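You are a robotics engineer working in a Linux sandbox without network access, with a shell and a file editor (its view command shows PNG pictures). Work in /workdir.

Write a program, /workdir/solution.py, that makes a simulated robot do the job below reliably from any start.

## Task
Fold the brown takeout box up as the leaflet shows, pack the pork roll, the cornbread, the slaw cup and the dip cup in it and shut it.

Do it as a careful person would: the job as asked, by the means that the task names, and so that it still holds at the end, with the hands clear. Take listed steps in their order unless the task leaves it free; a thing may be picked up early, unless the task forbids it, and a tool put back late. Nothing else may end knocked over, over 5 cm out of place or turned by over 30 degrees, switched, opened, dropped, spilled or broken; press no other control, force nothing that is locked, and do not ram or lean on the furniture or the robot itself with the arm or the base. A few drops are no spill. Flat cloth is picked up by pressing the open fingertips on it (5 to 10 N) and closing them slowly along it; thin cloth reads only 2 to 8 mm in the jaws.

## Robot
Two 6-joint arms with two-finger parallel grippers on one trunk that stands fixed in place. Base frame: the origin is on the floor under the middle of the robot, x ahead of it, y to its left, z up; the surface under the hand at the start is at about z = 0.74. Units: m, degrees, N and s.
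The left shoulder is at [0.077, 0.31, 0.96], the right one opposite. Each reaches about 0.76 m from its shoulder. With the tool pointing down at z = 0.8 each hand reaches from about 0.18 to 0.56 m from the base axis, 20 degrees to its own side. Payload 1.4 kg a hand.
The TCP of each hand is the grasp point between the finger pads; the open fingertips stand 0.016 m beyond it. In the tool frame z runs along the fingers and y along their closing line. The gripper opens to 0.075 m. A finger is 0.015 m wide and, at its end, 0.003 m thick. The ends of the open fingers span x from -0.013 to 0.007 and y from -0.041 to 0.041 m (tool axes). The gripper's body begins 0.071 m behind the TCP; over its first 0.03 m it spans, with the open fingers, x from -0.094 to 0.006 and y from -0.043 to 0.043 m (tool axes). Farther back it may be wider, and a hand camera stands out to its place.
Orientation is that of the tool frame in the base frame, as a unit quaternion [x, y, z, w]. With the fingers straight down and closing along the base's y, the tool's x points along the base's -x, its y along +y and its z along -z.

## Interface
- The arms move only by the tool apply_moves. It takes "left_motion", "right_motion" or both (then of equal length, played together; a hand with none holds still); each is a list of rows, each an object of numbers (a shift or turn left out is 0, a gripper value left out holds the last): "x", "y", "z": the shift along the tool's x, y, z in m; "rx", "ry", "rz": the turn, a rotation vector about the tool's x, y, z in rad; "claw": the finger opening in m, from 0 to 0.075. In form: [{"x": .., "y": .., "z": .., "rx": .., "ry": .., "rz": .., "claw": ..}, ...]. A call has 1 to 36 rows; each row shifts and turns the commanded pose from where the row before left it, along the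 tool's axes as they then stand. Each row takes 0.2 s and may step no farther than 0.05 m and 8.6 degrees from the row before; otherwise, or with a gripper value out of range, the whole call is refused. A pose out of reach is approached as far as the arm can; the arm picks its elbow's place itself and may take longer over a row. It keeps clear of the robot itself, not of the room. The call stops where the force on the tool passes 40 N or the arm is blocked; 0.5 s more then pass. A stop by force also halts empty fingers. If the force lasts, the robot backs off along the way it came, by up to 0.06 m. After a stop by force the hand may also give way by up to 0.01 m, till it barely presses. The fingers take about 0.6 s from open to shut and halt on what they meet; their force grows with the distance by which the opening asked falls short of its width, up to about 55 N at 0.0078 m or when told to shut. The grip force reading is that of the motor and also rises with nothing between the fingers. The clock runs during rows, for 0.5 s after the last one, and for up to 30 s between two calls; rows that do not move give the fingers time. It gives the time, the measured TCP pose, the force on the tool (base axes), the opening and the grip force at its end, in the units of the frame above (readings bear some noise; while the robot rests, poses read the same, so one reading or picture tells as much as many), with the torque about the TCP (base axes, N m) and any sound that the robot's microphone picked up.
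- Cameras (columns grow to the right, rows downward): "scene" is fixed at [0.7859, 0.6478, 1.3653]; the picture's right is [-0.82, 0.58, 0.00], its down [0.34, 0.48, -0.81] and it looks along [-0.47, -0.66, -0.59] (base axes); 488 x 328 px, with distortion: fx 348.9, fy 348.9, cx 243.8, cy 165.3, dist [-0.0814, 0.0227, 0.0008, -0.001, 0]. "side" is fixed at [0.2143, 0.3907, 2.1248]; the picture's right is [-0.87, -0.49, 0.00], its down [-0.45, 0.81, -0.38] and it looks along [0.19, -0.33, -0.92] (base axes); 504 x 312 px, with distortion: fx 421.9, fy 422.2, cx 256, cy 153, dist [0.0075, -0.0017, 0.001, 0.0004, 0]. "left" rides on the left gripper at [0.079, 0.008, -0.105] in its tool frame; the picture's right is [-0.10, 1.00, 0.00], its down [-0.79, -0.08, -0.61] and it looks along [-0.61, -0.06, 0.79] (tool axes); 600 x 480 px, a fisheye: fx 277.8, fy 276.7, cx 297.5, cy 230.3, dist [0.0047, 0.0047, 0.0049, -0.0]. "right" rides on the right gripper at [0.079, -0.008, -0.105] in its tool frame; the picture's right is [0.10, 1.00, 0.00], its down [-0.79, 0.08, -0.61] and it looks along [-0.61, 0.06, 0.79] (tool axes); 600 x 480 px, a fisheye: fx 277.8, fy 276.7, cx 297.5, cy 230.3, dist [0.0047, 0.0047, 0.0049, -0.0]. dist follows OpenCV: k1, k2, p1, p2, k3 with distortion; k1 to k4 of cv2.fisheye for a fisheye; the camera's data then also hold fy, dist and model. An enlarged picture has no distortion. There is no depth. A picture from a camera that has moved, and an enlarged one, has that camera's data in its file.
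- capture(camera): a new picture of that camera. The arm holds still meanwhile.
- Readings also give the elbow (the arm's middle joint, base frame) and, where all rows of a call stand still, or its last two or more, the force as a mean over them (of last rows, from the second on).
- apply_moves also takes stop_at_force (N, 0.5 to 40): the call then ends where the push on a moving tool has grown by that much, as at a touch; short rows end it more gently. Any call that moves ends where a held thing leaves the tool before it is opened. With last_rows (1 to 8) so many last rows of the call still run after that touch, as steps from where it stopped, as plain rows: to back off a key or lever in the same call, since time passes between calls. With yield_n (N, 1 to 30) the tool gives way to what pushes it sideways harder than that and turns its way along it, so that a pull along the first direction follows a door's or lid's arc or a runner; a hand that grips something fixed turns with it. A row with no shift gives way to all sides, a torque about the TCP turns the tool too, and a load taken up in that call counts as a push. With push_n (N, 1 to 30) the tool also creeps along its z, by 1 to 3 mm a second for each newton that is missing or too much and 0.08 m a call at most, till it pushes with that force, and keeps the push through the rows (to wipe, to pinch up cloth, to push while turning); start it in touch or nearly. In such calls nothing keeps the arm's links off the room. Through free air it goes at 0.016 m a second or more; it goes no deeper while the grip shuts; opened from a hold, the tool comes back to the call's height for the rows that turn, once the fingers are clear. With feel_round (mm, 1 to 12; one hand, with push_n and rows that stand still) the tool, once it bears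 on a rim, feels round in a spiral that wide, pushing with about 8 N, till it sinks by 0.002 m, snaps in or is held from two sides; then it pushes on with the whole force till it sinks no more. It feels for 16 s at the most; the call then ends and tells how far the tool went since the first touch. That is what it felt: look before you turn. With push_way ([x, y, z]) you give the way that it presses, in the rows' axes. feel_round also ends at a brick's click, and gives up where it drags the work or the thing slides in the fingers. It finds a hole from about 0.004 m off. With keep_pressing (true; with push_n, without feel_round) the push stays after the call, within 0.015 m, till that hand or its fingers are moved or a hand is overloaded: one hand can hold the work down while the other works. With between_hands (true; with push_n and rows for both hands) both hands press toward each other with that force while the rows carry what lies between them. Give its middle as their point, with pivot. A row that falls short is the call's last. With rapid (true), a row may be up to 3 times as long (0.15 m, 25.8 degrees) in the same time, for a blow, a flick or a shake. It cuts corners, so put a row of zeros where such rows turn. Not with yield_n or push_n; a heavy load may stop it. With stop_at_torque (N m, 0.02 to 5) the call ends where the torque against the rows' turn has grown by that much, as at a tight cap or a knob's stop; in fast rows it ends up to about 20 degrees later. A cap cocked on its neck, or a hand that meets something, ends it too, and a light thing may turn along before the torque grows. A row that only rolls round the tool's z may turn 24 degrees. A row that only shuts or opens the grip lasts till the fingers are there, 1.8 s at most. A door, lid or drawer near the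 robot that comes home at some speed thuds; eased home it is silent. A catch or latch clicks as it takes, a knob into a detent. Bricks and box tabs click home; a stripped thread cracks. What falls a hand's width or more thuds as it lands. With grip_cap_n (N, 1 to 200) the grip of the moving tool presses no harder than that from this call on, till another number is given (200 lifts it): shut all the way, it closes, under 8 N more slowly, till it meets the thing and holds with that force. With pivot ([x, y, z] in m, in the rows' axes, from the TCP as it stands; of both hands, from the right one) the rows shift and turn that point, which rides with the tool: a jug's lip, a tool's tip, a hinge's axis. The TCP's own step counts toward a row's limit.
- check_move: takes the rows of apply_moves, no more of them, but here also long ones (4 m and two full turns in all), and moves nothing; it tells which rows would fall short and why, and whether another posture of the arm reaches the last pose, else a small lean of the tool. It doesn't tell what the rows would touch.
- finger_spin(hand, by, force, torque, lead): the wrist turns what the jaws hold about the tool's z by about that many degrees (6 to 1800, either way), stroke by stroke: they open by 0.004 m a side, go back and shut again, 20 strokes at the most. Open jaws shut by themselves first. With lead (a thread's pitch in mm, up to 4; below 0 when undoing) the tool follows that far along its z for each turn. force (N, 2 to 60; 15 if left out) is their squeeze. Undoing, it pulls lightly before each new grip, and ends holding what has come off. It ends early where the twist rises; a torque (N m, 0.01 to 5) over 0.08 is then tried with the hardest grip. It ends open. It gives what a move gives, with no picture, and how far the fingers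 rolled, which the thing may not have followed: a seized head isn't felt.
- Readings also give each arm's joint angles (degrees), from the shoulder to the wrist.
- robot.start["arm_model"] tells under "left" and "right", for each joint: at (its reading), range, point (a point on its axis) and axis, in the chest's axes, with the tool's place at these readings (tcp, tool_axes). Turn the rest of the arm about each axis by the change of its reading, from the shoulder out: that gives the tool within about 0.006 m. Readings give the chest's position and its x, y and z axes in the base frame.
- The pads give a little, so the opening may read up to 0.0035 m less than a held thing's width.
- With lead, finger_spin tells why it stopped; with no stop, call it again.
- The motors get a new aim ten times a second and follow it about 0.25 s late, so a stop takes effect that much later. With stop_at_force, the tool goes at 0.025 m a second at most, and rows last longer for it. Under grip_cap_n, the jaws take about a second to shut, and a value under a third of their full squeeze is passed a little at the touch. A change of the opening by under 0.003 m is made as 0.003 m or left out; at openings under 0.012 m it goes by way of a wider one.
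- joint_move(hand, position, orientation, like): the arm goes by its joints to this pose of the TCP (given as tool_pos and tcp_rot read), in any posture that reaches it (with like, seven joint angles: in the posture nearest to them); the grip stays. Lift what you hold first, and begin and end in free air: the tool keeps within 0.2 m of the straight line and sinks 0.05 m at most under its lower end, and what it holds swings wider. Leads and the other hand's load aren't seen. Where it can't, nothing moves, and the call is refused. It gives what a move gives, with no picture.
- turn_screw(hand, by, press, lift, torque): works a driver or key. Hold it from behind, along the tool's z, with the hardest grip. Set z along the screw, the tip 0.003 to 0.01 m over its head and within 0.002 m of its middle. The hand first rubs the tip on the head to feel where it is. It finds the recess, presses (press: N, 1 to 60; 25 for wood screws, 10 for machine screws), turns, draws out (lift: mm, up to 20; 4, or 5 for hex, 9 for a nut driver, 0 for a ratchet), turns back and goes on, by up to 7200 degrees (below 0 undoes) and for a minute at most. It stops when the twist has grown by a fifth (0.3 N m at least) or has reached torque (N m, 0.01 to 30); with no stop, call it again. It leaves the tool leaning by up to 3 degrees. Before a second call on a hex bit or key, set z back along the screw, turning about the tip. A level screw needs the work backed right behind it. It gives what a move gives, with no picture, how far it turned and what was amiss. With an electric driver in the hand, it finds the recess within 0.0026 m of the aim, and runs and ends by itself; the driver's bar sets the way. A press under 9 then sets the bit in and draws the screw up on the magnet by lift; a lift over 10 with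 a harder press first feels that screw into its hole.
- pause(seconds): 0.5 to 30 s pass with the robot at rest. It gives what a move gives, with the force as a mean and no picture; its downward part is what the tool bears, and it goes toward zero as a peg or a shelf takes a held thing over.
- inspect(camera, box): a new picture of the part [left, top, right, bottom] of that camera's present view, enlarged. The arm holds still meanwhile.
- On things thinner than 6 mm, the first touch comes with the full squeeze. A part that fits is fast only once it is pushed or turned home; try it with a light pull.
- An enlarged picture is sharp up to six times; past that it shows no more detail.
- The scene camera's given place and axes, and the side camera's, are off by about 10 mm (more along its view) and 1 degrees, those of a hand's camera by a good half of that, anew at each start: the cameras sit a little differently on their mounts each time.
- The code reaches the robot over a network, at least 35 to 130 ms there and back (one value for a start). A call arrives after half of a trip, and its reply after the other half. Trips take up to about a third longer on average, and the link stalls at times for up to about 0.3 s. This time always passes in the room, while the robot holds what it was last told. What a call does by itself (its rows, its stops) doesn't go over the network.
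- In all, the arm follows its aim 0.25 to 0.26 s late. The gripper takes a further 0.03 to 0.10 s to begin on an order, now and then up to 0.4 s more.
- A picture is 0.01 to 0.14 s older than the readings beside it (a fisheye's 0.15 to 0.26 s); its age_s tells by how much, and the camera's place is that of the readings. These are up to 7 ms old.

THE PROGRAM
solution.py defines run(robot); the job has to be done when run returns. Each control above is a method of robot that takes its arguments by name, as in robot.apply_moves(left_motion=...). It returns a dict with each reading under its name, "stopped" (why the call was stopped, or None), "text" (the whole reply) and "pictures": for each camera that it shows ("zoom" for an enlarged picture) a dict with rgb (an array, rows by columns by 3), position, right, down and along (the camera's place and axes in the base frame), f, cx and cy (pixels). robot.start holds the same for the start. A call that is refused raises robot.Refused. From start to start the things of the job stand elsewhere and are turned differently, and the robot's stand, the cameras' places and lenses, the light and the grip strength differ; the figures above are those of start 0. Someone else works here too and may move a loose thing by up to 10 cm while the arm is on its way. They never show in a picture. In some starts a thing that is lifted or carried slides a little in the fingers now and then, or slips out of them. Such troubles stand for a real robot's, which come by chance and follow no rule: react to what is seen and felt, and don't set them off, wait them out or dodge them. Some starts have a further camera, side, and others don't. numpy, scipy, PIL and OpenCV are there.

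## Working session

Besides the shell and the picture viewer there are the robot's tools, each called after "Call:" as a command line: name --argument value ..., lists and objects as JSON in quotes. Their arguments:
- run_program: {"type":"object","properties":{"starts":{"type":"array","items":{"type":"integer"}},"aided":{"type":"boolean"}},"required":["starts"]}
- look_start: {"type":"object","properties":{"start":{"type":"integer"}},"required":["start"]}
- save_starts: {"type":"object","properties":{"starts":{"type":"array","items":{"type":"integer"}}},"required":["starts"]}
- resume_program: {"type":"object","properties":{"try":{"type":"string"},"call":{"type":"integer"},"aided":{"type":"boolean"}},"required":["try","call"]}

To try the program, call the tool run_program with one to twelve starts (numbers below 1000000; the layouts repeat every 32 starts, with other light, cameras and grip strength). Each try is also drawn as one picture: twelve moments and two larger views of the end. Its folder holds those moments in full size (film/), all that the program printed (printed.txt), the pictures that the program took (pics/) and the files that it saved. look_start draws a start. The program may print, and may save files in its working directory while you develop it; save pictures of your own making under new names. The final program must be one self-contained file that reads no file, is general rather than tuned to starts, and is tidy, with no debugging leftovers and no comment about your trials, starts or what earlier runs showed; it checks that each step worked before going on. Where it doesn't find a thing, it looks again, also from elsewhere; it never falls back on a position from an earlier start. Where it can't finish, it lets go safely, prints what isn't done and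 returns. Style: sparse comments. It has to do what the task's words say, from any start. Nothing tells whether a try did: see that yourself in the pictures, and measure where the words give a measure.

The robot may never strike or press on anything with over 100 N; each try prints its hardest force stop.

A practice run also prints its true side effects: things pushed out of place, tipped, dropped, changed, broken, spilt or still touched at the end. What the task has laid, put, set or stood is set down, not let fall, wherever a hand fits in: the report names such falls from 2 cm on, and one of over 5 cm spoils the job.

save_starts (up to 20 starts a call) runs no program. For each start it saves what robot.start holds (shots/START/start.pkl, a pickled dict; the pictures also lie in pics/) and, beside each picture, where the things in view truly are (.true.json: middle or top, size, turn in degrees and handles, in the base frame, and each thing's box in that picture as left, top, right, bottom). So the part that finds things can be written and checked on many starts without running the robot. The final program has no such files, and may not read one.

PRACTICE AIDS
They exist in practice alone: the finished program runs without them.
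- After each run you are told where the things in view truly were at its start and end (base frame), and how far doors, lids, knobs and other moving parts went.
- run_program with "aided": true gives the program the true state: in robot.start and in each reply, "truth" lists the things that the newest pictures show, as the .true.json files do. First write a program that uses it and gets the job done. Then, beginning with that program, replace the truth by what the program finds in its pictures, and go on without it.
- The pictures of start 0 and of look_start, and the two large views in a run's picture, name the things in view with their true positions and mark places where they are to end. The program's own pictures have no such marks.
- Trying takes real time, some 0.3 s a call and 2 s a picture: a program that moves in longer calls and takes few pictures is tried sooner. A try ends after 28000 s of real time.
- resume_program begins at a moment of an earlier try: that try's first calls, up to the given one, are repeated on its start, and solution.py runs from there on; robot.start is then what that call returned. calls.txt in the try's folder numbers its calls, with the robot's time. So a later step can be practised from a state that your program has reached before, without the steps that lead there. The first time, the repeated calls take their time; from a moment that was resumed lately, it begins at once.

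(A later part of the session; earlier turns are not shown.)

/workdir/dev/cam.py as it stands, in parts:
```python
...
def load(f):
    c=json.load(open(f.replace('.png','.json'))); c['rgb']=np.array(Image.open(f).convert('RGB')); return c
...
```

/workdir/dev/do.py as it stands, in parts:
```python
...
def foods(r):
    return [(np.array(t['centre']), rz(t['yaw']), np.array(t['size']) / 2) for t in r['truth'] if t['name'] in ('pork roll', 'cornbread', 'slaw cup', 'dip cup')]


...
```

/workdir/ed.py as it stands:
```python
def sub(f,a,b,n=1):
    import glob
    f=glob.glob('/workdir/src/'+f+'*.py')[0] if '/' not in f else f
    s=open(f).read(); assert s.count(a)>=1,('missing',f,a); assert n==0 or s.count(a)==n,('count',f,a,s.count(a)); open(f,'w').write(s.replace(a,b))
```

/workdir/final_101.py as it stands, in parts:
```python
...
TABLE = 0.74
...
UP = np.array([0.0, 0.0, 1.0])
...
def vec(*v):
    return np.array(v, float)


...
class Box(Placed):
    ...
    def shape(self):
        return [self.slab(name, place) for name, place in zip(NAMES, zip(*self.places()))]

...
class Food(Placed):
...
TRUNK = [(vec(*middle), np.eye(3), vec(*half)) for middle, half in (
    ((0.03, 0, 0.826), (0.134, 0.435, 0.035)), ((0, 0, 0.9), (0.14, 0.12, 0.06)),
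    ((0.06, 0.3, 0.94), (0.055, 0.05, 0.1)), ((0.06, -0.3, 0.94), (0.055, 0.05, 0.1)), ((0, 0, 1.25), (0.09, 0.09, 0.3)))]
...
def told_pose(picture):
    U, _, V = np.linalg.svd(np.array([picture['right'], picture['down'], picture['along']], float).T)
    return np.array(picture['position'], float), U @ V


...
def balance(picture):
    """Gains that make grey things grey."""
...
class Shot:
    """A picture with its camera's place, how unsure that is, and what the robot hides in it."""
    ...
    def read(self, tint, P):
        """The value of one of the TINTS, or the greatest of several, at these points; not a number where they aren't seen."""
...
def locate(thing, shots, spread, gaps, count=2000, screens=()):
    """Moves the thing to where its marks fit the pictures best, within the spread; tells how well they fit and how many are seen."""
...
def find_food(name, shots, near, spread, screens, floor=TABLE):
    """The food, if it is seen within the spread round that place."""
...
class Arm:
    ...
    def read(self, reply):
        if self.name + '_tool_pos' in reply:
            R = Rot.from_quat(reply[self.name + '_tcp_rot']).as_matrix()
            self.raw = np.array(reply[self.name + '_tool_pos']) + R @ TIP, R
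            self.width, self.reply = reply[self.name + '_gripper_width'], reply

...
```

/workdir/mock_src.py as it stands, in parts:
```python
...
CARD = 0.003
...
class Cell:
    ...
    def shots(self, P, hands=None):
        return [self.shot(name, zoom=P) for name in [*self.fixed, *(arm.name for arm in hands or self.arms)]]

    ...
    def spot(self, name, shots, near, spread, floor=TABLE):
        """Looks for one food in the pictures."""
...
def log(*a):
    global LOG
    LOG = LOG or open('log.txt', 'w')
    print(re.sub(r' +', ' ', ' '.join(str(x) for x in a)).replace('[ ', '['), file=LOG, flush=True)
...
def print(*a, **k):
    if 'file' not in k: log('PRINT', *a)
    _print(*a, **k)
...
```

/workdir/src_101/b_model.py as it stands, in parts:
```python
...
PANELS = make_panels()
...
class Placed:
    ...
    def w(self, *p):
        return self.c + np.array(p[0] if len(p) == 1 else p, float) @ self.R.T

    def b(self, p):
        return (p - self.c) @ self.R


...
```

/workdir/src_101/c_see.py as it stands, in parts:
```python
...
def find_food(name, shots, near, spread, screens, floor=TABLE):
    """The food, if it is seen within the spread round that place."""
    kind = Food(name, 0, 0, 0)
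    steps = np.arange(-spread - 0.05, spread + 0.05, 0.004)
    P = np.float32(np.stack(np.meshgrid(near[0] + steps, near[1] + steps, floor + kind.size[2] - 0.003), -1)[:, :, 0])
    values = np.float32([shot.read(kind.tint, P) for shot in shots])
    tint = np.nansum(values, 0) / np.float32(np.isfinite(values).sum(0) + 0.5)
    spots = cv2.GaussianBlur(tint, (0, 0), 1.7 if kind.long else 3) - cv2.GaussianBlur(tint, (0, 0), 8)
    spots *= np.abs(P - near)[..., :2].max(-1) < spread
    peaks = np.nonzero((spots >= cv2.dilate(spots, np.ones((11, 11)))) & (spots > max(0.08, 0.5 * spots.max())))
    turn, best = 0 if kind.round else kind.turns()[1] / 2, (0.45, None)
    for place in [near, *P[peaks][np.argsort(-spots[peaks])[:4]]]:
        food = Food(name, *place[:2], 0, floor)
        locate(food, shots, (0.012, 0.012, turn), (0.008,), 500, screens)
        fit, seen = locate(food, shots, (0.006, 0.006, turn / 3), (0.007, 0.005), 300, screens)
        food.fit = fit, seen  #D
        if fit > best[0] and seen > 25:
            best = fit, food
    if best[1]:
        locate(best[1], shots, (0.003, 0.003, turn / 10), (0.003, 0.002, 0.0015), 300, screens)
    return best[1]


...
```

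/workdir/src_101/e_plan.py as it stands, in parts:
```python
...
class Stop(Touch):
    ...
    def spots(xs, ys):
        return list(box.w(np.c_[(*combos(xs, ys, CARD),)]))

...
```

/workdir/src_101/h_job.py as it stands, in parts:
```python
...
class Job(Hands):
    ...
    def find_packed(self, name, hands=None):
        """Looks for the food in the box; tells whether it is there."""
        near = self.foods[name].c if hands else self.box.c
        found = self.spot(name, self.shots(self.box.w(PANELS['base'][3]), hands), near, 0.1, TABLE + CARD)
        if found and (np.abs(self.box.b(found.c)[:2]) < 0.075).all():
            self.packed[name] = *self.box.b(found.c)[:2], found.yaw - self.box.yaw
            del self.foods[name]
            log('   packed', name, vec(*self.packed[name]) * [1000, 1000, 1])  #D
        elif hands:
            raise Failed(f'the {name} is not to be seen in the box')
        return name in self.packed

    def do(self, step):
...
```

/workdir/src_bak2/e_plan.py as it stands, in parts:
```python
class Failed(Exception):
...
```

```bash
cd /workdir; sed -n 1,100p src/f_cell.py; cat t_food.py | head -50; tail -32 runs/101_start203/calls.txt | cut -c1-160; ls runs/101_start203/pics | tail -40 | tr '\n' ' '; cat runs/101_start203/pics/$(ls runs/101_start203/pics | grep json | tail -1); grep -n "class Food" -A60 src/b_model.py
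```

```text
# How unsure the places of a fixed camera and of a hand's camera are, in metres and radians.
ROUGH, FINE = ((0.012, 0.02), (0.012, 0.07)), ((0.0005, 0.001), (0.002, 0.006))
REACHES = 0.04, 0.025, 0.015, 0.008, 0.004, 0.002


class Cell:
    """What is known of the things on the table, and the moves and pictures by which it is learnt."""

    def __init__(self, robot):
        self.robot, self.lenses = robot, robot.start['pictures']
        self.arms = Arm(robot, 'right'), Arm(robot, 'left')
        self.arms[0].other, self.arms[1].other = self.arms[::-1]
        self.gains = {name: balance(picture) for name, picture in self.lenses.items()}
        self.fixed = {name: told_pose(picture) for name, picture in self.lenses.items() if name not in SIDE}
        self.box, self.leaflet, self.table = Box(0.4, 0, 180), None, None
        self.foods, self.packed, self.focus = {}, {}, vec(0, 0.05, 0.02)

    def contents(self, box):
        return [Food(name, *box.w(x, y, 0)[:2], box.yaw + turn, TABLE + CARD) for name, (x, y, turn) in self.packed.items()]

    def things(self, but=(), box=None):
        """The slabs that the arms must keep off; till all is surveyed, they are taken generously."""
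        slabs = self.leaflet.slabs() if self.leaflet else []
        if not self.table:
            return [(middle, R, half + 0.025) for middle, R, half in slabs] + [(vec(0.5, 0, TABLE), np.eye(3), vec(1, 1, 0.045))]
        return slabs + [slab for food in [*self.foods.values(), *self.contents(box or self.box)] if food.name not in but for slab in food.slabs()]

    def balls(self, arm):
        return cloud(arm, arm.q, ik(arm.name, *arm.cmd)[0], arm.claw)

    def way_to(self, arm, tip, R, claw=0.0, other=None):
        arm.shift = ZERO
        way = route(arm, arm.q, arm.joints(tip, R), self.box, self.things(), other or self.balls(arm.other), max(claw, arm.claw))
        return np.r_[[arm.q], way]

    def follow(self, arm, way, claw=0.0):
        if arm.adrift or apart(arm.cmd, arm.raw) > 0.035:
            arm.resync()
        arm.bias, arm.burden = np.zeros(6), ZERO
        arm.take_stock()
        arm.path([Point(*pose, claw=claw) for pose in thin(arm, way)], step=0.048, turn=8.4, grip_cap_n=200)

    def travel(self, arm, tip, R, claw=0.0):
        self.follow(arm, self.way_to(arm, tip, R, claw), claw)

    def reaches(self, arm, q, claw):
        """Takes the arm to these joint angles; tells whether it got there."""
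        try:
            self.travel(arm, *arm.pose(q), claw)
        except Failed as reason:
            log('   not reached', reason)  #D
            return False
        return True

    def rest(self, arm, target, others=()):
        other = [np.concatenate(part) for part in zip(bulk(*self.balls(arm.other)), *others)]
        postures = plan_rest(arm, self.lenses[arm.name], target, self.box, self.things(), [eye for eye, _ in self.fixed.values()], other)
        if not any(self.reaches(arm, q, arm.claw) for q in postures):
            raise Failed(f'the {arm.name} arm can\'t get out of the way')
        arm.watched = target

    def watch(self, arms=None, target=None):
        target = self.box.w(self.focus) if target is None else target
        for arm in arms or sorted(self.arms, key=lambda a: -a.pos[2]):
            if arm.watched is None or norm(arm.watched - target) > 0.1:
                self.rest(arm, target)

    def make_way(self, arm, balls):
        if ball_gap(*self.balls(arm), *balls) < 0.06:
            self.rest(arm, self.box.w(self.focus), [bulk(*balls)])

    def clear_for(self, arm, poses):
        """Gets the other arm out of the way of this one's points."""
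        q = np.array([arm.joints(*point[:2]) for point in poses])
        self.make_way(arm.other, cloud(arm, q, [loaded(arm.name, a, point[2]) for a, point in zip(q, poses)], WIDE))

    def shot(self, name, doubts=FINE, zoom=None, picture=None):
        """A new picture; of a fixed camera, the part that shows the given points."""
        self.arms[0].calm()
        arm = {arm.name: arm for arm in self.arms}.get(name)
        eye, R = arm.camera(arm.q) if arm else self.fixed[name]
        if zoom is not None and not arm:
            uv, size = project(self.lenses[name], (zoom - eye) @ R), np.array(self.lenses[name]['rgb'].shape[1::-1])
            part = np.r_[np.clip(uv.min(0) - 10, 0, size - 60), np.clip(uv.max(0) + 10, 60, size)]
            picture = self.robot.inspect(camera=name, box=part.astype(int).tolist())['pictures']['zoom']
        picture = picture or self.robot.capture(camera=name)['pictures'][name]
        balls = [np.concatenate(part) for part in zip(*(a.body(a.q, a.width, screen) for a in self.arms))]
        return Shot(picture, (eye, R), doubts[bool(arm)], self.gains[name], balls, TRUNK)

    def shots(self, P, hands=None):
        return [self.shot(name, zoom=P) for name in [*self.fixed, *(arm.name for arm in hands or self.arms)]]

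    def around(self, margin):
        return np.concatenate([self.box.rim() + way * margin for way in (UP, *hor(vec(0, 90, 180, 270)))])

    def find_things(self):
        """Finds the blank and the leaflet roughly, from other places if need be."""
        shots = [self.shot(name, ROUGH, picture=picture) for name, picture in self.lenses.items()]
from nt import *
def replay(n,show=False):
    shots=[x.without(n['others']) for x in shots_of(n)]
    f=find_food(n['name'],shots,n['near'],n['spread'],n['box'].slabs(),n['floor'])
    t=n['known'].get(n['name']); off=n['off'] if n['off'] is not None else n['box'].pose-n['known']['box'][:3]
    e=None
    if f and t:
        e=f.pose-vec(*(t[:2]+off[:2]),t[3]); per=f.turns()[1]; e[2]=0 if f.round else (e[2]+per/2)%per-per/2
    return f,e,shots,(t and Food(n['name'],*(t[:2]+off[:2]),t[3],n['floor']))
if __name__=='__main__':
  for run in sys.argv[1:]:
    out=[]
    for n in notes(run,['food']):
        if n['spread']<0.02: continue
        f,e,_,t=replay(n)
        out.append('%d %s%d %s %s'%(n['call'],n['name'][:3],len(n['shots']),f and '%.2f'%f.fit[0],None if e is None else np.round(e*[1000,1000,1]).astype(int)))
    print(run,' | '.join(out))
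57 85.7 s capture
58 85.8 s capture
59 88.5 s apply_moves
60 91.2 s apply_moves
61 92.4 s pause
62 92.5 s inspect
63 92.6 s inspect
64 92.7 s capture
65 93.0 s capture
66 95.4 s apply_moves
67 97.1 s apply_moves
68 98.2 s pause
69 98.3 s inspect
70 98.4 s inspect
71 98.6 s capture
72 98.8 s capture
73 100.8 s apply_moves
74 102.9 s apply_moves
75 104.1 s pause
76 104.2 s inspect
77 104.3 s inspect
78 104.5 s capture
79 104.6 s capture
80 107.3 s apply_moves
81 109.3 s apply_moves
82 110.4 s pause
83 110.5 s inspect
84 110.6 s inspect
85 110.7 s capture
86 110.9 s capture
87 112.0 s joint_move
88 112.8 s joint_move
067_scene.json 067_scene.png 068_side.json 068_side.png 069_left.json 069_left.png 070_right.json 070_right.png 075_zoom.json 075_zoom.png 076_zoom.json 076_zoom.png 077_right.json 077_right.png 078_left.json 078_left.png 083_zoom.json 083_zoom.png 084_zoom.json 084_zoom.png 085_right.json 085_right.png 086_left.json 086_left.png 091_zoom.json 091_zoom.png 092_zoom.json 092_zoom.png 093_right.json 093_right.png 094_left.json 094_left.png 099_zoom.json 099_zoom.png 100_zoom.json 100_zoom.png 101_right.json 101_right.png 102_left.json 102_left.png {"position": [0.2399, 0.4673, 0.935], "right": [0.5182, 0.7634, -0.3856], "down": [0.4173, 0.1679, 0.8932], "along": [0.7465, -0.6238, -0.2316], "f": 277.8, "cx": 297.5, "cy": 230.3, "fy": 276.7, "dist": [0.0047, 0.0047, 0.0049, -0.0], "model": "fisheye", "age_s": 0.201}198:class Food(Placed):
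199-    KINDS = {'pork roll': ('label', 0.125, 0.052, 0.038), 'cornbread': ('yellow', 0.052, 0.052, 0.034),
200-             'slaw cup': ('green', 0.056, 0.056, 0.04), 'dip cup': ('red', 0.05, 0.05, 0.032)}
201-
202-    def __init__(self, name, x, y, yaw, floor=TABLE):
203-        self.name, self.floor, self.tint, self.size = name, floor, self.KINDS[name][0], vec(*self.KINDS[name][1:])
204-        self.round, self.long = 'cup' in name, name == 'pork roll'
205-        self.wide, self.loose = min(WIDE, self.size[1] + 0.022), self.size[1] + 0.009
206-        super().__init__(x, y, yaw)
207-
208-    def slabs(self):
209-        middle, half = self.c + UP * self.size[2] / 2, self.size / 2
210-        return [(middle, rz(a), half * [0.98, 0.55, 1]) for a in (0, 60, 120)] if self.round else [(middle, self.R, half)]
211-
212-    def balls(self):
213-        spots = self.w(np.outer((-0.037, 0, 0.037) if self.long else (0,), (1, 0, 0)) + UP * 0.02)
214-        return spots, np.full(len(spots), self.size[1] / 2 + 0.005 * (not self.round))
215-
216-    def turns(self):
217-        """Turns after which it looks the same."""
218-        return np.arange(0, 360, 15 if self.round else 180 if self.long else 90)
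219-
220-    def grips(self):
221-        """Fingertip places and tool axes in its own frame, for each turn and each kind of grip, and the drawbacks of the kinds."""
222-        alongs = (0, -0.02, 0.02, -0.04, 0.04, -0.052) if self.long else (0, -0.004, -0.008) if self.round else (0, -0.012, -0.022)
223-        askew = vec((0, 0), (-10, 0), (10, 0), (0, -18), (0, 18), (-10, 18), (10, -18))[:1 if self.round else 3 if self.long else 7]
224-        pitch, kind, along = combos(np.r_[-30:49:6, 51.0, 54, 57], range(len(askew)), alongs)
225-        side, skew = askew[kind].T
226-        Rs = rz(skew) @ rx(side) @ ry(-pitch) @ frame(-UP, vec(-1, 0, 0))
227-        low = np.maximum(0.008 + lowest(Rs, self.size[1] + 0.012), np.minimum(0.033 - Rs[:, 2] @ LENS, self.size[2] * 0.6))
228-        depth = np.clip(self.size[2] * 0.55 - low, 0.004, 0.01)
229-        tips = hor(skew) * along[:, None] + np.outer(np.maximum(low, self.size[2] * 0.3), UP) + Rs[..., 2] * [1, 1, 0] * depth[:, None]
230-        flaws = np.abs(pitch) / 250 + np.hypot(side / 22, skew / 45) + np.abs(along) * (15 if self.long else 30)
231-        return tips @ rz(-self.turns()), rz(self.turns())[:, None] @ Rs, flaws
232-
233-    def corners(self):
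234-        """Corners of its coloured part: the whole of it, or the pork roll's label."""
235-        x, y, top = self.size * [0.5, 0.5, 1]
236-        if self.round:
237-            return np.concatenate([hor(np.arange(0, 360, 15)) * x * r + UP * z for r, z in ((1, top - 0.001), (1, top - 0.003), (0.8, 0))])
238-        ends = [(0.0255, 0.0105, top)] if self.long else [(x - a, y - b, z) for z in (0.002, top - 0.002) for a, b in ((0.003, 0.0005), (0.0005, 0.003))]
239-        return np.array([(i * a, j * b, z) for a, b, z in ends for i in (1, -1) for j in (1, -1)])
240-
241-    def marks(self, eye, gap):
242-        P = self.w(self.corners())
243-        Q = (P - eye) @ frame(P.mean(0) - eye, vec(1, 0.3, 0))
244-        Q = np.float32(Q[:, :2] / Q[:, 2:] * norm(eye - self.c) * 1000)
245-        hull = cv2.convexHull(Q, returnPoints=False)[:, 0]
246-        hull = np.r_[hull, hull[0]]
247-        done = np.r_[0, np.cumsum(norm(np.diff(Q[hull], axis=0)))]
248-        A, B = (np.stack([np.interp((np.arange(36) + share) / 36 * done[-1], done, v) for v in P[hull].T], 1) for share in (0.45, 0.55))
249-        N = across(A, eye, B - A, A - P.mean(0)) * np.resize([0.5, 1.4, 0.9], (36, 1))
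250-        inside, outside = A - N * min(gap, 0.005), A + N * gap
251-        if self.long:
252-            foil = self.w([(x, y, self.size[2]) for x in (-0.05, -0.038, 0.038, 0.05) for y in (-0.012, 0, 0.012)])
253-            return [(('card', 'label'), inside, 1.2), (('card', 'label'), outside, -0.8), ('paper', foil, 0.8), ('card', foil, -0.8)]
254-        if self.round:
255-            return [((self.tint, 'paper'), inside, 0.6), (self.tint, inside, 0.6), (self.tint, outside, -0.8)]
256-        return [('card', inside, 0.5), ('card', outside, -0.3 * (self.floor == TABLE)), ('yellow', inside, 0.7), ('yellow', outside, -0.7)]
257-
258-
```

```bash
cd /workdir; cat > t_203.py <<'E'
import sys, json, numpy as np
from PIL import Image
import importlib.util
sp=importlib.util.spec_from_file_location('S',sys.argv[1] if len(sys.argv)>1 else 'final_101.py'); S=importlib.util.module_from_spec(sp); sp.loader.exec_module(S)
globals().update({k:v for k,v in vars(S).items() if not k.startswith('__')})
d='runs/101_start203/pics/'
def pic(n):
    p=json.load(open(d+n+'.json')); p['rgb']=np.array(Image.open(d+n+'.png').convert('RGB')); return p
import os
names=sorted(os.listdir(d)); print(names[:12])
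g={k:balance(pic([n for n in names if n.endswith(k+'.json')][0][:-5])) for k in ('scene','side','left','right')}
print(g)
ims=[]
for n,k in (('075_zoom','scene'),('076_zoom','side'),('077_right','right'),('078_left','left')):
    p=pic(n); sh=Shot(p,told_pose(p),(0.01,0.02),g[k],(np.array([[0,0,-5.]]),np.array([0.01])),TRUNK)
    f=Food('cornbread',0.679,0.088,0)
    r=locate(f,[sh],(0.03,0.03,45),(0.008,0.007,0.005),1500)
    uv=sh.uv(f.c+UP*0.03).astype(int); print(n,p['rgb'].shape,r,f.pose,uv)
    if 0<uv[0]<p['rgb'].shape[1] and 0<uv[1]<p['rgb'].shape[0]: print('  rgb',p['rgb'][uv[1],uv[0]],sh.rgb[uv[1],uv[0]])
    print('  find',(lambda f:f and f.pose)(find_food('cornbread',[sh],vec(0.58,0.21,TABLE),0.36,[])))
    sh.read('yellow',f.c[None]); m=np.nan_to_num(sh.maps['yellow'])
    ims.append(np.hstack([cv2.resize(p['rgb'],(500,360)),cv2.resize(np.uint8(m*255),(500,360))[...,None].repeat(3,2)]))
Image.fromarray(np.vstack([np.hstack(ims[:2]),np.hstack(ims[2:])])).save('m.png')
E
python3 t_203.py
```

```text
['000_left.json', '000_left.png', '000_right.json', '000_right.png', '000_scene.json', '000_scene.png', '000_side.json', '000_side.png', '005_right.json', '005_right.png', '009_right.json', '009_right.png']
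{'scene': array([0.9608069, 0.996634 , 1.043246 ], dtype=float32), 'side': array([0.9810133 , 0.99815786, 1.0193548 ], dtype=float32), 'left': array([0.9106599 , 0.98249334, 1.1166165 ], dtype=float32), 'right': array([0.9595739, 1.0006721, 1.0393913], dtype=float32)}
075_zoom (327, 488, 3) (np.float64(0.6157353911659253), np.float64(79.200000001)) [ 0.68316441  0.09124145 20.95813099] [154 113]
  rgb [197 159 120] [190.82327 160.08755 126.2181 ]
  find None
076_zoom (313, 504, 3) (np.float64(0.5438408225405065), np.float64(79.200000001)) [ 0.6859581   0.08261927 20.02233459] [164 230]
  rgb [214 178 140] [210.03633 177.03513 141.5464 ]
  find [ 0.68780896  0.08219669 22.09434319]
077_right (480, 600, 3) (np.float64(0.6937651682294081), np.float64(79.200000001)) [ 0.70722692  0.12539951 18.35489991] [153  81]
  rgb [238 198 146] [230.90201 203.02014 153.80505]
  find None
078_left (480, 600, 3) (np.float64(0.6270384547607164), np.float64(79.200000001)) [ 0.65424802  0.11211376 29.24813208] [337 179]
  rgb [255 229 143] [230.20956 223.10805 158.76945]
  find None
```

View /workdir/m.png

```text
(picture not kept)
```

```bash
cd /workdir; grep -n "def shut" -B2 -A48 src/g_hands.py; grep -n "def lift_lid" -A40 src/g_hands.py; sed -n 1,75p src/h_job.py
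```

```text
298-        self.look(['back'])
299-
300:    def shut(self):
301-        merit, arm, how = plan_shut(self.arms, self.box, self.things())
302-        if merit < 0.15:
303-            raise Failed('the hands can\'t get at the lid together')
304-        (press, tuck, stop), other = how, arm.other
305-        log(' shut %.2f' % merit, arm.name, press.R[:, 2] @ self.box.R, (tuck.sweep.touches[0].turn @ tuck.R)[:, 2] @ self.box.R, stop.R[:, 2] @ self.box.R)  #D
306-        self.make_way(other, press.balls)
307-        self.enter(press)
308-        self.stroke(arm, None, press.R, press.sweep.touches)
309-        self.box.angles.update(back=90, lid=67)
310-        self.enter(tuck)
311-        first, caged, *touches = tuck.sweep.touches
312-        other.go(*pose_of(caged, tuck.R))
313-        other.settle(1)
314-        arm.path([Point(arm.pos + first.away * 0.015, press.R), Point(arm.pos + first.away * 0.02 - press.R[:, 2] * 0.03, press.R)])
315-        log('   caged', tstr())  #D
316-        self.box.angles.update(back=86, lid=71)
317-        foot = stop.sweep.touches[0]
318-        tip = foot.tips(stop.R) - foot.away * 0.001
319-        self.travel(arm, stop.entry, stop.R)
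320-        for point, times in (tip + foot.away * 0.011 + UP * 0.004, 2), (tip + UP * 0.003, 1):
321-            arm.go(point)
322-            arm.settle(times)
323-        pin, drift = Pin(arm, tip, stop.R, 8), ZERO
324-        for touch in touches:
325-            tip, R = pose_of(touch, tuck.R)
326-            for _ in range(4):
327-                slid = braced(other, pin, [Point(tip + drift, R, touch.force, claw=touch.width, rows=2)])
328-                say(other, touch, tip, slid)  #D
329-                error = tip - other.pos
330-                drift = np.clip(drift + 0.7 * error, -0.025, 0.025)
331-                if error @ touch.inward < 0.002 and abs(error @ touch.away) < 0.003:
332-                    break
333-        self.robot.pause(seconds=5)
334-        other.path([Point(other.pos + UP * z, R, rows=2) for z in (0.004, 0.012, 0.03, 0.06)])
335-        self.box.angles.update(back=89, lid=92, flap=86)
336-        self.part(other, pin)
337-        self.watch()
338-        self.robot.pause(seconds=8)
339-        self.look(['back', 'lid'])
340-
341-    def drag(self, arm, spot, stance, goal):
342-        """Slides the flat card with the open fingers pressed on it. It slips under them, and so stops short of the goal."""
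343-        R = self.box.R @ stance
344-        tip, end = (box.w(spot) + UP * lowest(R) for box in (self.box, goal))
345-        self.clear_for(arm, [(point, R, -UP * DRAG) for point in (tip, (tip + end) / 2, end)])
346-        self.travel(arm, tip + UP * 0.05, R, WIDE)
347-        self.glance(arm)
348-        arm.go(tip + UP * 0.006)
282:    def lift_lid(self):
283-        """Raises the lid by a wing, so that it stays off the table."""
284-        arm, pin, option = self.pair('back')
285-        way = [Point(*pose_of(touch, option.R), touch.box.hinge('lid')[1] @ vec(0.5, 0, 1), rows=2) for touch in option.sweep.touches]
286-        arm.go(way[0].tip)
287-        arm.grip(0, 8)
288-        log('   wing', arm.width * 1000, arm.squeeze)  #D
289-        for point in way[1:]:
290-            braced(arm, pin, [point])
291-            say(arm, option.sweep.touches[0], point.tip, pin.slid)  #D
292-        self.robot.pause(seconds=5)
293-        log('   held', tstr())  #D
294-        braced(arm, pin, [Point(*point[:2]) for point in way[-2:1:-1] or way[:1]])
295-        withdraw(arm, 0.03, 3)
296-        self.box.angles.update(back=18, lid=1)
297-        self.part(arm, pin)
298-        self.look(['back'])
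299-
300-    def shut(self):
301-        merit, arm, how = plan_shut(self.arms, self.box, self.things())
302-        if merit < 0.15:
303-            raise Failed('the hands can\'t get at the lid together')
304-        (press, tuck, stop), other = how, arm.other
305-        log(' shut %.2f' % merit, arm.name, press.R[:, 2] @ self.box.R, (tuck.sweep.touches[0].turn @ tuck.R)[:, 2] @ self.box.R, stop.R[:, 2] @ self.box.R)  #D
306-        self.make_way(other, press.balls)
307-        self.enter(press)
308-        self.stroke(arm, None, press.R, press.sweep.touches)
309-        self.box.angles.update(back=90, lid=67)
310-        self.enter(tuck)
311-        first, caged, *touches = tuck.sweep.touches
312-        other.go(*pose_of(caged, tuck.R))
313-        other.settle(1)
314-        arm.path([Point(arm.pos + first.away * 0.015, press.R), Point(arm.pos + first.away * 0.02 - press.R[:, 2] * 0.03, press.R)])
315-        log('   caged', tstr())  #D
316-        self.box.angles.update(back=86, lid=71)
317-        foot = stop.sweep.touches[0]
318-        tip = foot.tips(stop.R) - foot.away * 0.001
319-        self.travel(arm, stop.entry, stop.R)
320-        for point, times in (tip + foot.away * 0.011 + UP * 0.004, 2), (tip + UP * 0.003, 1):
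321-            arm.go(point)
322-            arm.settle(times)


LID_STEPS = TUCKS + ('back',)
STAGES = WALLS + EARS, ('inner',), ('top',), ('pack',), LID_STEPS, ('shut',)
GOOD, TRIES, TROUBLES = 0.55, 6, 16


def alike(a, b):
    return (norm(a[..., :2] - b[:2]) < 0.035) & (np.abs(wrap(a[..., 2] - b[2])) < 10)


class Job(Hands):
    def __init__(self, robot):
        super().__init__(robot)
        self.tries, self.shunned = dict.fromkeys(STEPS, 0), {step: [] for step in STEPS}
        self.peak, self.least = dict.fromkeys(WALLS + EARS, 0), {step: rule.nip for step, rule in STEPS.items()}
        self.stages, self.troubles = [list(stage) for stage in STAGES], 0

    def done(self, step):
        angles = self.box.angles
        if step == 'pack':
            return len(self.packed) == len(Food.KINDS)
        if step == 'shut':
            return angles['back'] > 80 and angles['back'] + angles['lid'] > 172
        if step == 'top':
            return self.locked and (self.clicks >= 2 or self.tries[step] >= 3)
        if step in self.peak:
            self.peak[step] = max(self.peak[step], angles[step]) * (angles[step] > 65)
        return self.peak.get(step, angles[HINGE.get(step, step)]) >= STEPS[step].enough - 1.5 * max(0, self.tries[step] - 1)

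    def flat(self, step, box):
        """Whether the step's panel lies too low for a finger to get under it."""
        return STEPS[step].nip > 0 and slope(box, step) < self.least[step]

    def left(self):
        return [step for k, stage in enumerate(self.stages) for step in stage if k or not self.done(step)]

    def merit(self, step, box, but=()):
        """How well the hands could do the step with the box there."""
        if step == 'pack':
            return 1.5 - site(step, box, box.pose[None], self.leaflet, self.table, [])[0][0]
        if step == 'shut':
            return plan_shut(self.arms, box, self.things(but, box)).merit
        nipping = 1
        if self.flat(step, box):
            nipping, box = plan_bite(self.arms, box, step, self.things(but, box)).merit + 0.15, box.bent({step: self.least[step] + 4})
        return nipping if nipping < 0.3 else min(nipping, max([plan.merit for plan in self.pair_plans(box, step, but)[0]], default=-1))

    def in_the_way(self, slabs, staying=()):
        """The foods that lie too near the slabs, the farthest from the robot first; those that are to stay get less room."""
        names = [name for name, food in self.foods.items() if slab_gap(*food.balls(), slabs) < (TIGHT if name in staying else ROOMY)]
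        return sorted(names, key=lambda name: -self.foods[name].c[0])

    def sweeps_over(self, step, box, goal):
        return claim(step, goal) + [slab for share in (0.2, 0.4, 0.6, 0.8) for slab in between(box, goal, share).shape() if norm(goal.c - box.c) > 0.01]

    def suits(self, step, least):
        """Whether the step can be done with the box where it is."""
        gap = site(step, self.box, self.box.pose[None], self.leaflet, self.table, [])[1][0]
        shunned = any(alike(self.box.pose, pose) for pose in self.shunned[step])
        return gap > 0 and not shunned and not self.in_the_way(claim(step, self.box), self.foods) and self.merit(step, self.box) > least

    def choose(self, steps, barred, staying):
        """Where the box should stand for the first step, and all the room that it will need till it is packed."""
        step, best = steps[0], (-np.inf, 0)
        poses, boxes, costs = itinerary(steps, self.box, self.leaflet, self.table, list(self.foods.values()))
        rooms = site(step, self.box, poses, self.leaflet, self.table, [self.foods[name] for name in staying])[2]
        cost = costs[0] + 3 * np.sum([alike(poses, pose) for pose in barred], 0) + 20 * (rooms < TIGHT).sum(0)
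        for count in range(14):
            k = np.argmin(cost)
            goal = self.box.moved(poses[k])
            best = max(best, (self.merit(step, goal, self.in_the_way(self.sweeps_over(step, self.box, goal), staying)), k))
            log('  try', step, poses[k] * [1000, 1000, 1], 'cost %.2f merit %.2f' % (cost[k], best[0]))  #D
            if best[0] > (GOOD + 0.05 if count < 7 else 0.35):
                break
```

View /workdir/runs/101_start204/film.png

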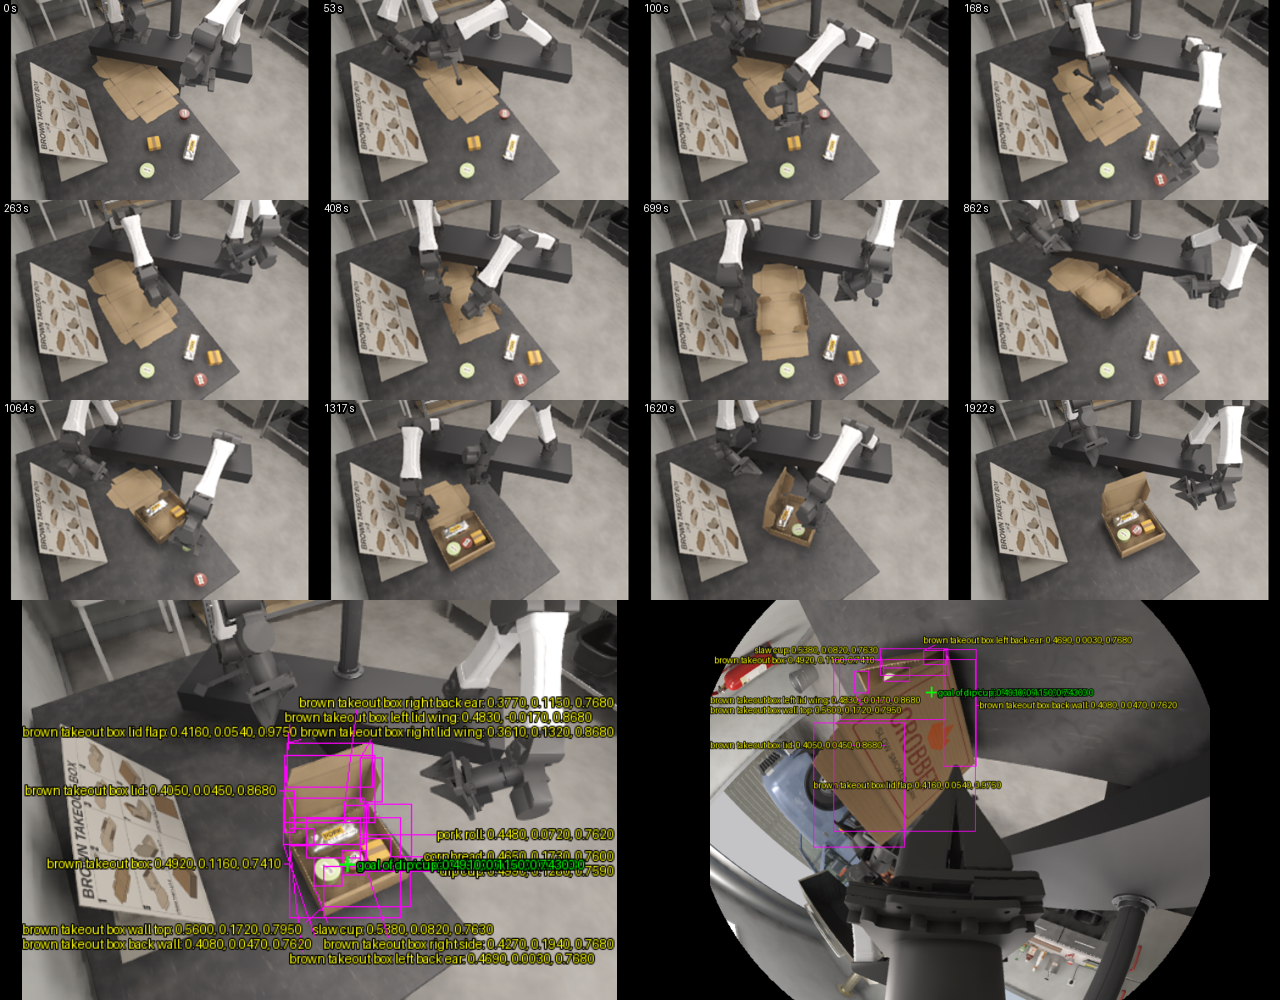

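```bash
cd /workdir; cat > p5.py <<'E'
from ed import sub
sub('src/c_see.py', "(spots > max(0.08, 0.5 * spots.max())))", "(spots > max(0.015, 0.5 * spots.max())))")
sub('src/h_job.py', '''        near = self.foods[name].c if hands else self.box.c
        found = self.spot(name, self.shots(self.box.w(PANELS['base'][3]), hands), near, 0.1, TABLE + CARD)
        if found and (np.abs(self.box.b(found.c)[:2]) < 0.075).all():
            self.packed[name] = *self.box.b(found.c)[:2], found.yaw - self.box.yaw
            del self.foods[name]
            log('   packed', name, vec(*self.packed[name]) * [1000, 1000, 1])  #D
        elif hands:
            raise Failed(f'the {name} is not to be seen in the box')
        return name in self.packed
''', '''        shots, last = self.shots(self.box.w(PANELS['base'][3]), hands), self.foods[name].c
        for near, spread in [(last, 0.1), (last, 0.015)] if hands else [(self.box.c, 0.1)]:
            if self.book(self.spot(name, shots, near, spread, TABLE + CARD)):
                return True
        if hands:
            raise Failed(f'the {name} is not to be seen in the box')
        return False

    def book(self, found):
        """Counts the food as packed if it lies inside the walls; tells whether it does."""
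        if not (found and self.locked and (np.abs(self.box.b(found.c)[:2]) < 0.075).all()):
            return False
        self.packed[found.name] = *self.box.b(found.c)[:2], found.yaw - self.box.yaw
        del self.foods[found.name]
        log('   packed', found.name, vec(*self.packed[found.name]) * [1000, 1000, 1])  #D
        return True
''')
E
cat ed.py; grep -n "locked" src/*.py; grep -n "'base'" src/b_model.py | head -5; grep -n "def places" -A16 src/h_job.py; grep -n "def enter" -A22 src/g_hands.py; grep -n "^STEPS" -A16 src/e_plan.py;  ls runs/101_start205/pics | tail -24 | tr '\n' ' '; tail -3 runs/101_start204/calls.txt; ls runs/101_start204/pics | grep png | tail -130 | tr '\n' ' '
```

```text
def sub(f,a,b,n=1):
    import glob
    f=glob.glob('/workdir/src/'+f+'*.py')[0] if '/' not in f else f
    s=open(f).read(); assert s.count(a)>=1,('missing',f,a); assert n==0 or s.count(a)==n,('count',f,a,s.count(a)); open(f,'w').write(s.replace(a,b))
src/d_arm.py:9:SLIPPED, BLOCKED = 'left the tool', 'blocked'
src/g_hands.py:50:    def locked(self):
src/g_hands.py:225:            arm.clicks *= self.locked
src/h_job.py:26:            return self.locked and (self.clicks >= 2 or self.tries[step] >= 3)
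src/h_job.py:123:            if not self.locked and norm(stop.c - self.box.c) > 0.01 and not (turning and share == 1):
src/h_job.py:233:            elif not (self.locked and self.find_packed(name)):
17:        'base': (None, (0, 0), (0, 1), both_halves([(101.6, -91.5), (101.6, 91.8)])),
18:        'front': ('base', (0, -91.5), (0, -1), both_halves([(102.6, -144.6), (102.6, -91.5)])),
21:        'back': ('base', (0, 91.8), (0, 1), both_halves([(101.1, 91.8), (101.1, 144.7)])),
26:        table[name] = 'base', (s * 101.6, 0), (s, 0), turn(side)
150:    def places(self, name):
151-        """Where the food goes in the box: the pork roll along the back, the rest in a row before it."""
152-        taken = {other: x for other, (x, *_) in self.packed.items()}
153-        if name == 'pork roll':
154-            spots = [(0, 0.053)]
155-        elif name == 'dip cup':
156-            spots = [((taken['cornbread'] + taken['slaw cup']) / 2, -0.026)]
157-        else:
158-            spots = [(x, -0.026) for x in (-0.057, 0.057) if x * taken.get('cornbread', 0) <= 0]
159-        return [Food(name, *self.box.w(x, y, 0)[:2], self.box.yaw, TABLE + CARD) for x, y in spots]
160-
161-    def bring_near(self, name):
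162-        """Moves a food that is hard to pack from where it lies to a better place."""
163-        def ease(food):
164-            return plan_carry(self.arms, food, self.places(name), self.box, self.things([name])).merit
165-
166-        def easiest(goals):
64:    def enter(self, option, way=None):
65-        """Brings the hand to just before its first touch."""
66-        arm, first = option.arm, option.sweep.touches[0]
67-        tip, R = pose_of(first, option.R)
68-        self.follow(arm, self.way_to(arm, option.entry, R, first.width) if way is None else way, first.width)
69-        self.glance(arm)
70-        arm.go(tip + first.away * 0.012)
71-        arm.settle()
72-        arm.check()
73-
74-    def pair(self, name):
75-        """Holds the card down with one hand and brings the other to the panel."""
76-        plans, load = self.pair_plans(self.box, name)
77-        for merit, option, spot, grip in [plan for plan in plans[:6] if plan.merit > 0.15]:
78-            arm, first = option.arm, option.sweep.touches[0]
79-            q = arm.other.joints(spot, grip)
80-            pinning = cloud(arm.other, q, [q, loaded(arm.other.name, q, -UP * load)])
81-            try:
82-                self.make_way(arm, pinning)
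83-                ways = self.way_to(arm.other, spot - grip[:, 2] * 0.04, grip), self.way_to(arm, option.entry, first.turn @ option.R, first.width, pinning)
84-            except Failed:
85-                log('   no way')  #D
86-                continue
661:STEPS = {
662-    'near': Step((0.34, -0.05), (0.1, 0.22), 0.44, 5, 84, 87),
663-    'far': Step((0.45, -0.08), (0.15, 0.22), 0.44, 5, 84, 87),
664-    'far front ear': Step((0.42, -0.05), (0.085, 0.36), 0.425, 0, 78, 88),
665-    'near front ear': Step((0.36, 0.02), (0.14, 0.26), 1, 0, 78, 88),
666-    'far back ear': Step((0.42, -0.1), (0.12, 0.24), 1, 0, 78, 88),
667-    'near back ear': Step((0.36, -0.1), (0.085, 0.27), 1, 0, 78, 88),
668-    'inner': Step((0.42, 0.07), (0.11, 0.22), 0.42, 6, 40, 53),
669-    'top': Step((0.42, 0.05), (0.11, 0.22), 1, 0, 0, 81),
670-    'pack': Step((0.4, 0.02), (0.1, 0.15), 1, 0, 0, 0),
671-    'far wing': Step((0.4, -0.14), (0.13, 0.17), 0.44, 6, 90, 95),
672-    'near wing': Step((0.32, -0.08), (0.08, 0.17), 0.44, 6, 90, 95),
673-    'flap': Step((0.36, -0.18), (0.11, 0.19), 0.44, 6, 55, 64),
674-    'back': Step((0.35, -0.1), (0.11, 0.22), 1, 0, 14, 18),
675-    'shut': Step((0.41, 0.07), (0.1, 0.17), 1, 0, 0, 0),
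676-}
677-HINGE = {'inner': 'front', 'top': 'front', 'pack': 'front', 'shut': 'back'}
950_left.json 950_left.png 955_zoom.json 955_zoom.png 956_zoom.json 956_zoom.png 957_right.json 957_right.png 958_left.json 958_left.png 959_zoom.json 959_zoom.png 960_zoom.json 960_zoom.png 961_right.json 961_right.png 962_left.json 962_left.png 967_left.json 967_left.png 986_left.json 986_left.png 997_left.json 997_left.png 1364 1901.9 s capture
1365 1921.0 s joint_move
1366 1921.7 s joint_move
348_right.png 360_zoom.png 361_zoom.png 362_right.png 363_left.png 367_left.png 373_right.png 397_zoom.png 398_zoom.png 399_right.png 400_left.png 404_right.png 417_zoom.png 418_zoom.png 419_right.png 420_left.png 423_right.png 430_left.png 451_zoom.png 452_zoom.png 453_right.png 454_left.png 458_left.png 469_zoom.png 470_zoom.png 471_right.png 472_left.png 475_left.png 483_right.png 502_zoom.png 503_zoom.png 504_right.png 505_left.png 509_right.png 514_left.png 534_zoom.png 535_zoom.png 536_right.png 537_left.png 541_right.png 555_zoom.png 556_zoom.png 557_right.png 558_left.png 561_left.png 579_zoom.png 580_zoom.png 581_left.png 585_left.png 602_zoom.png 603_zoom.png 604_left.png 608_right.png 614_left.png 632_zoom.png 633_zoom.png 634_right.png 635_left.png 640_right.png 651_zoom.png 652_zoom.png 653_right.png 654_left.png 657_right.png 670_zoom.png 671_zoom.png 673_right.png 674_left.png 677_right.png 684_left.png 714_zoom.png 715_zoom.png 716_right.png 717_left.png 720_left.png 733_zoom.png 734_zoom.png 735_right.png 736_left.png 742_left.png 753_left.png 760_zoom.png 761_zoom.png 762_left.png 767_left.png 771_zoom.png 772_zoom.png 773_right.png 774_left.png 781_left.png 792_left.png 799_zoom.png 800_zoom.png 801_left.png 807_zoom.png 808_zoom.png 809_left.png 830_left.png 841_left.png 848_zoom.png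 849_zoom.png 850_left.png 855_zoom.png 856_zoom.png 857_left.png 876_left.png 887_left.png 894_zoom.png 895_zoom.png 896_left.png 900_right.png 911_zoom.png 912_zoom.png 913_right.png 916_right.png 933_zoom.png 934_zoom.png 935_right.png 939_left.png 946_right.png 968_zoom.png 969_zoom.png 970_right.png 971_left.png 975_left.png 989_zoom.png 990_zoom.png 991_right.png 992_left.png 996_right.png 
```

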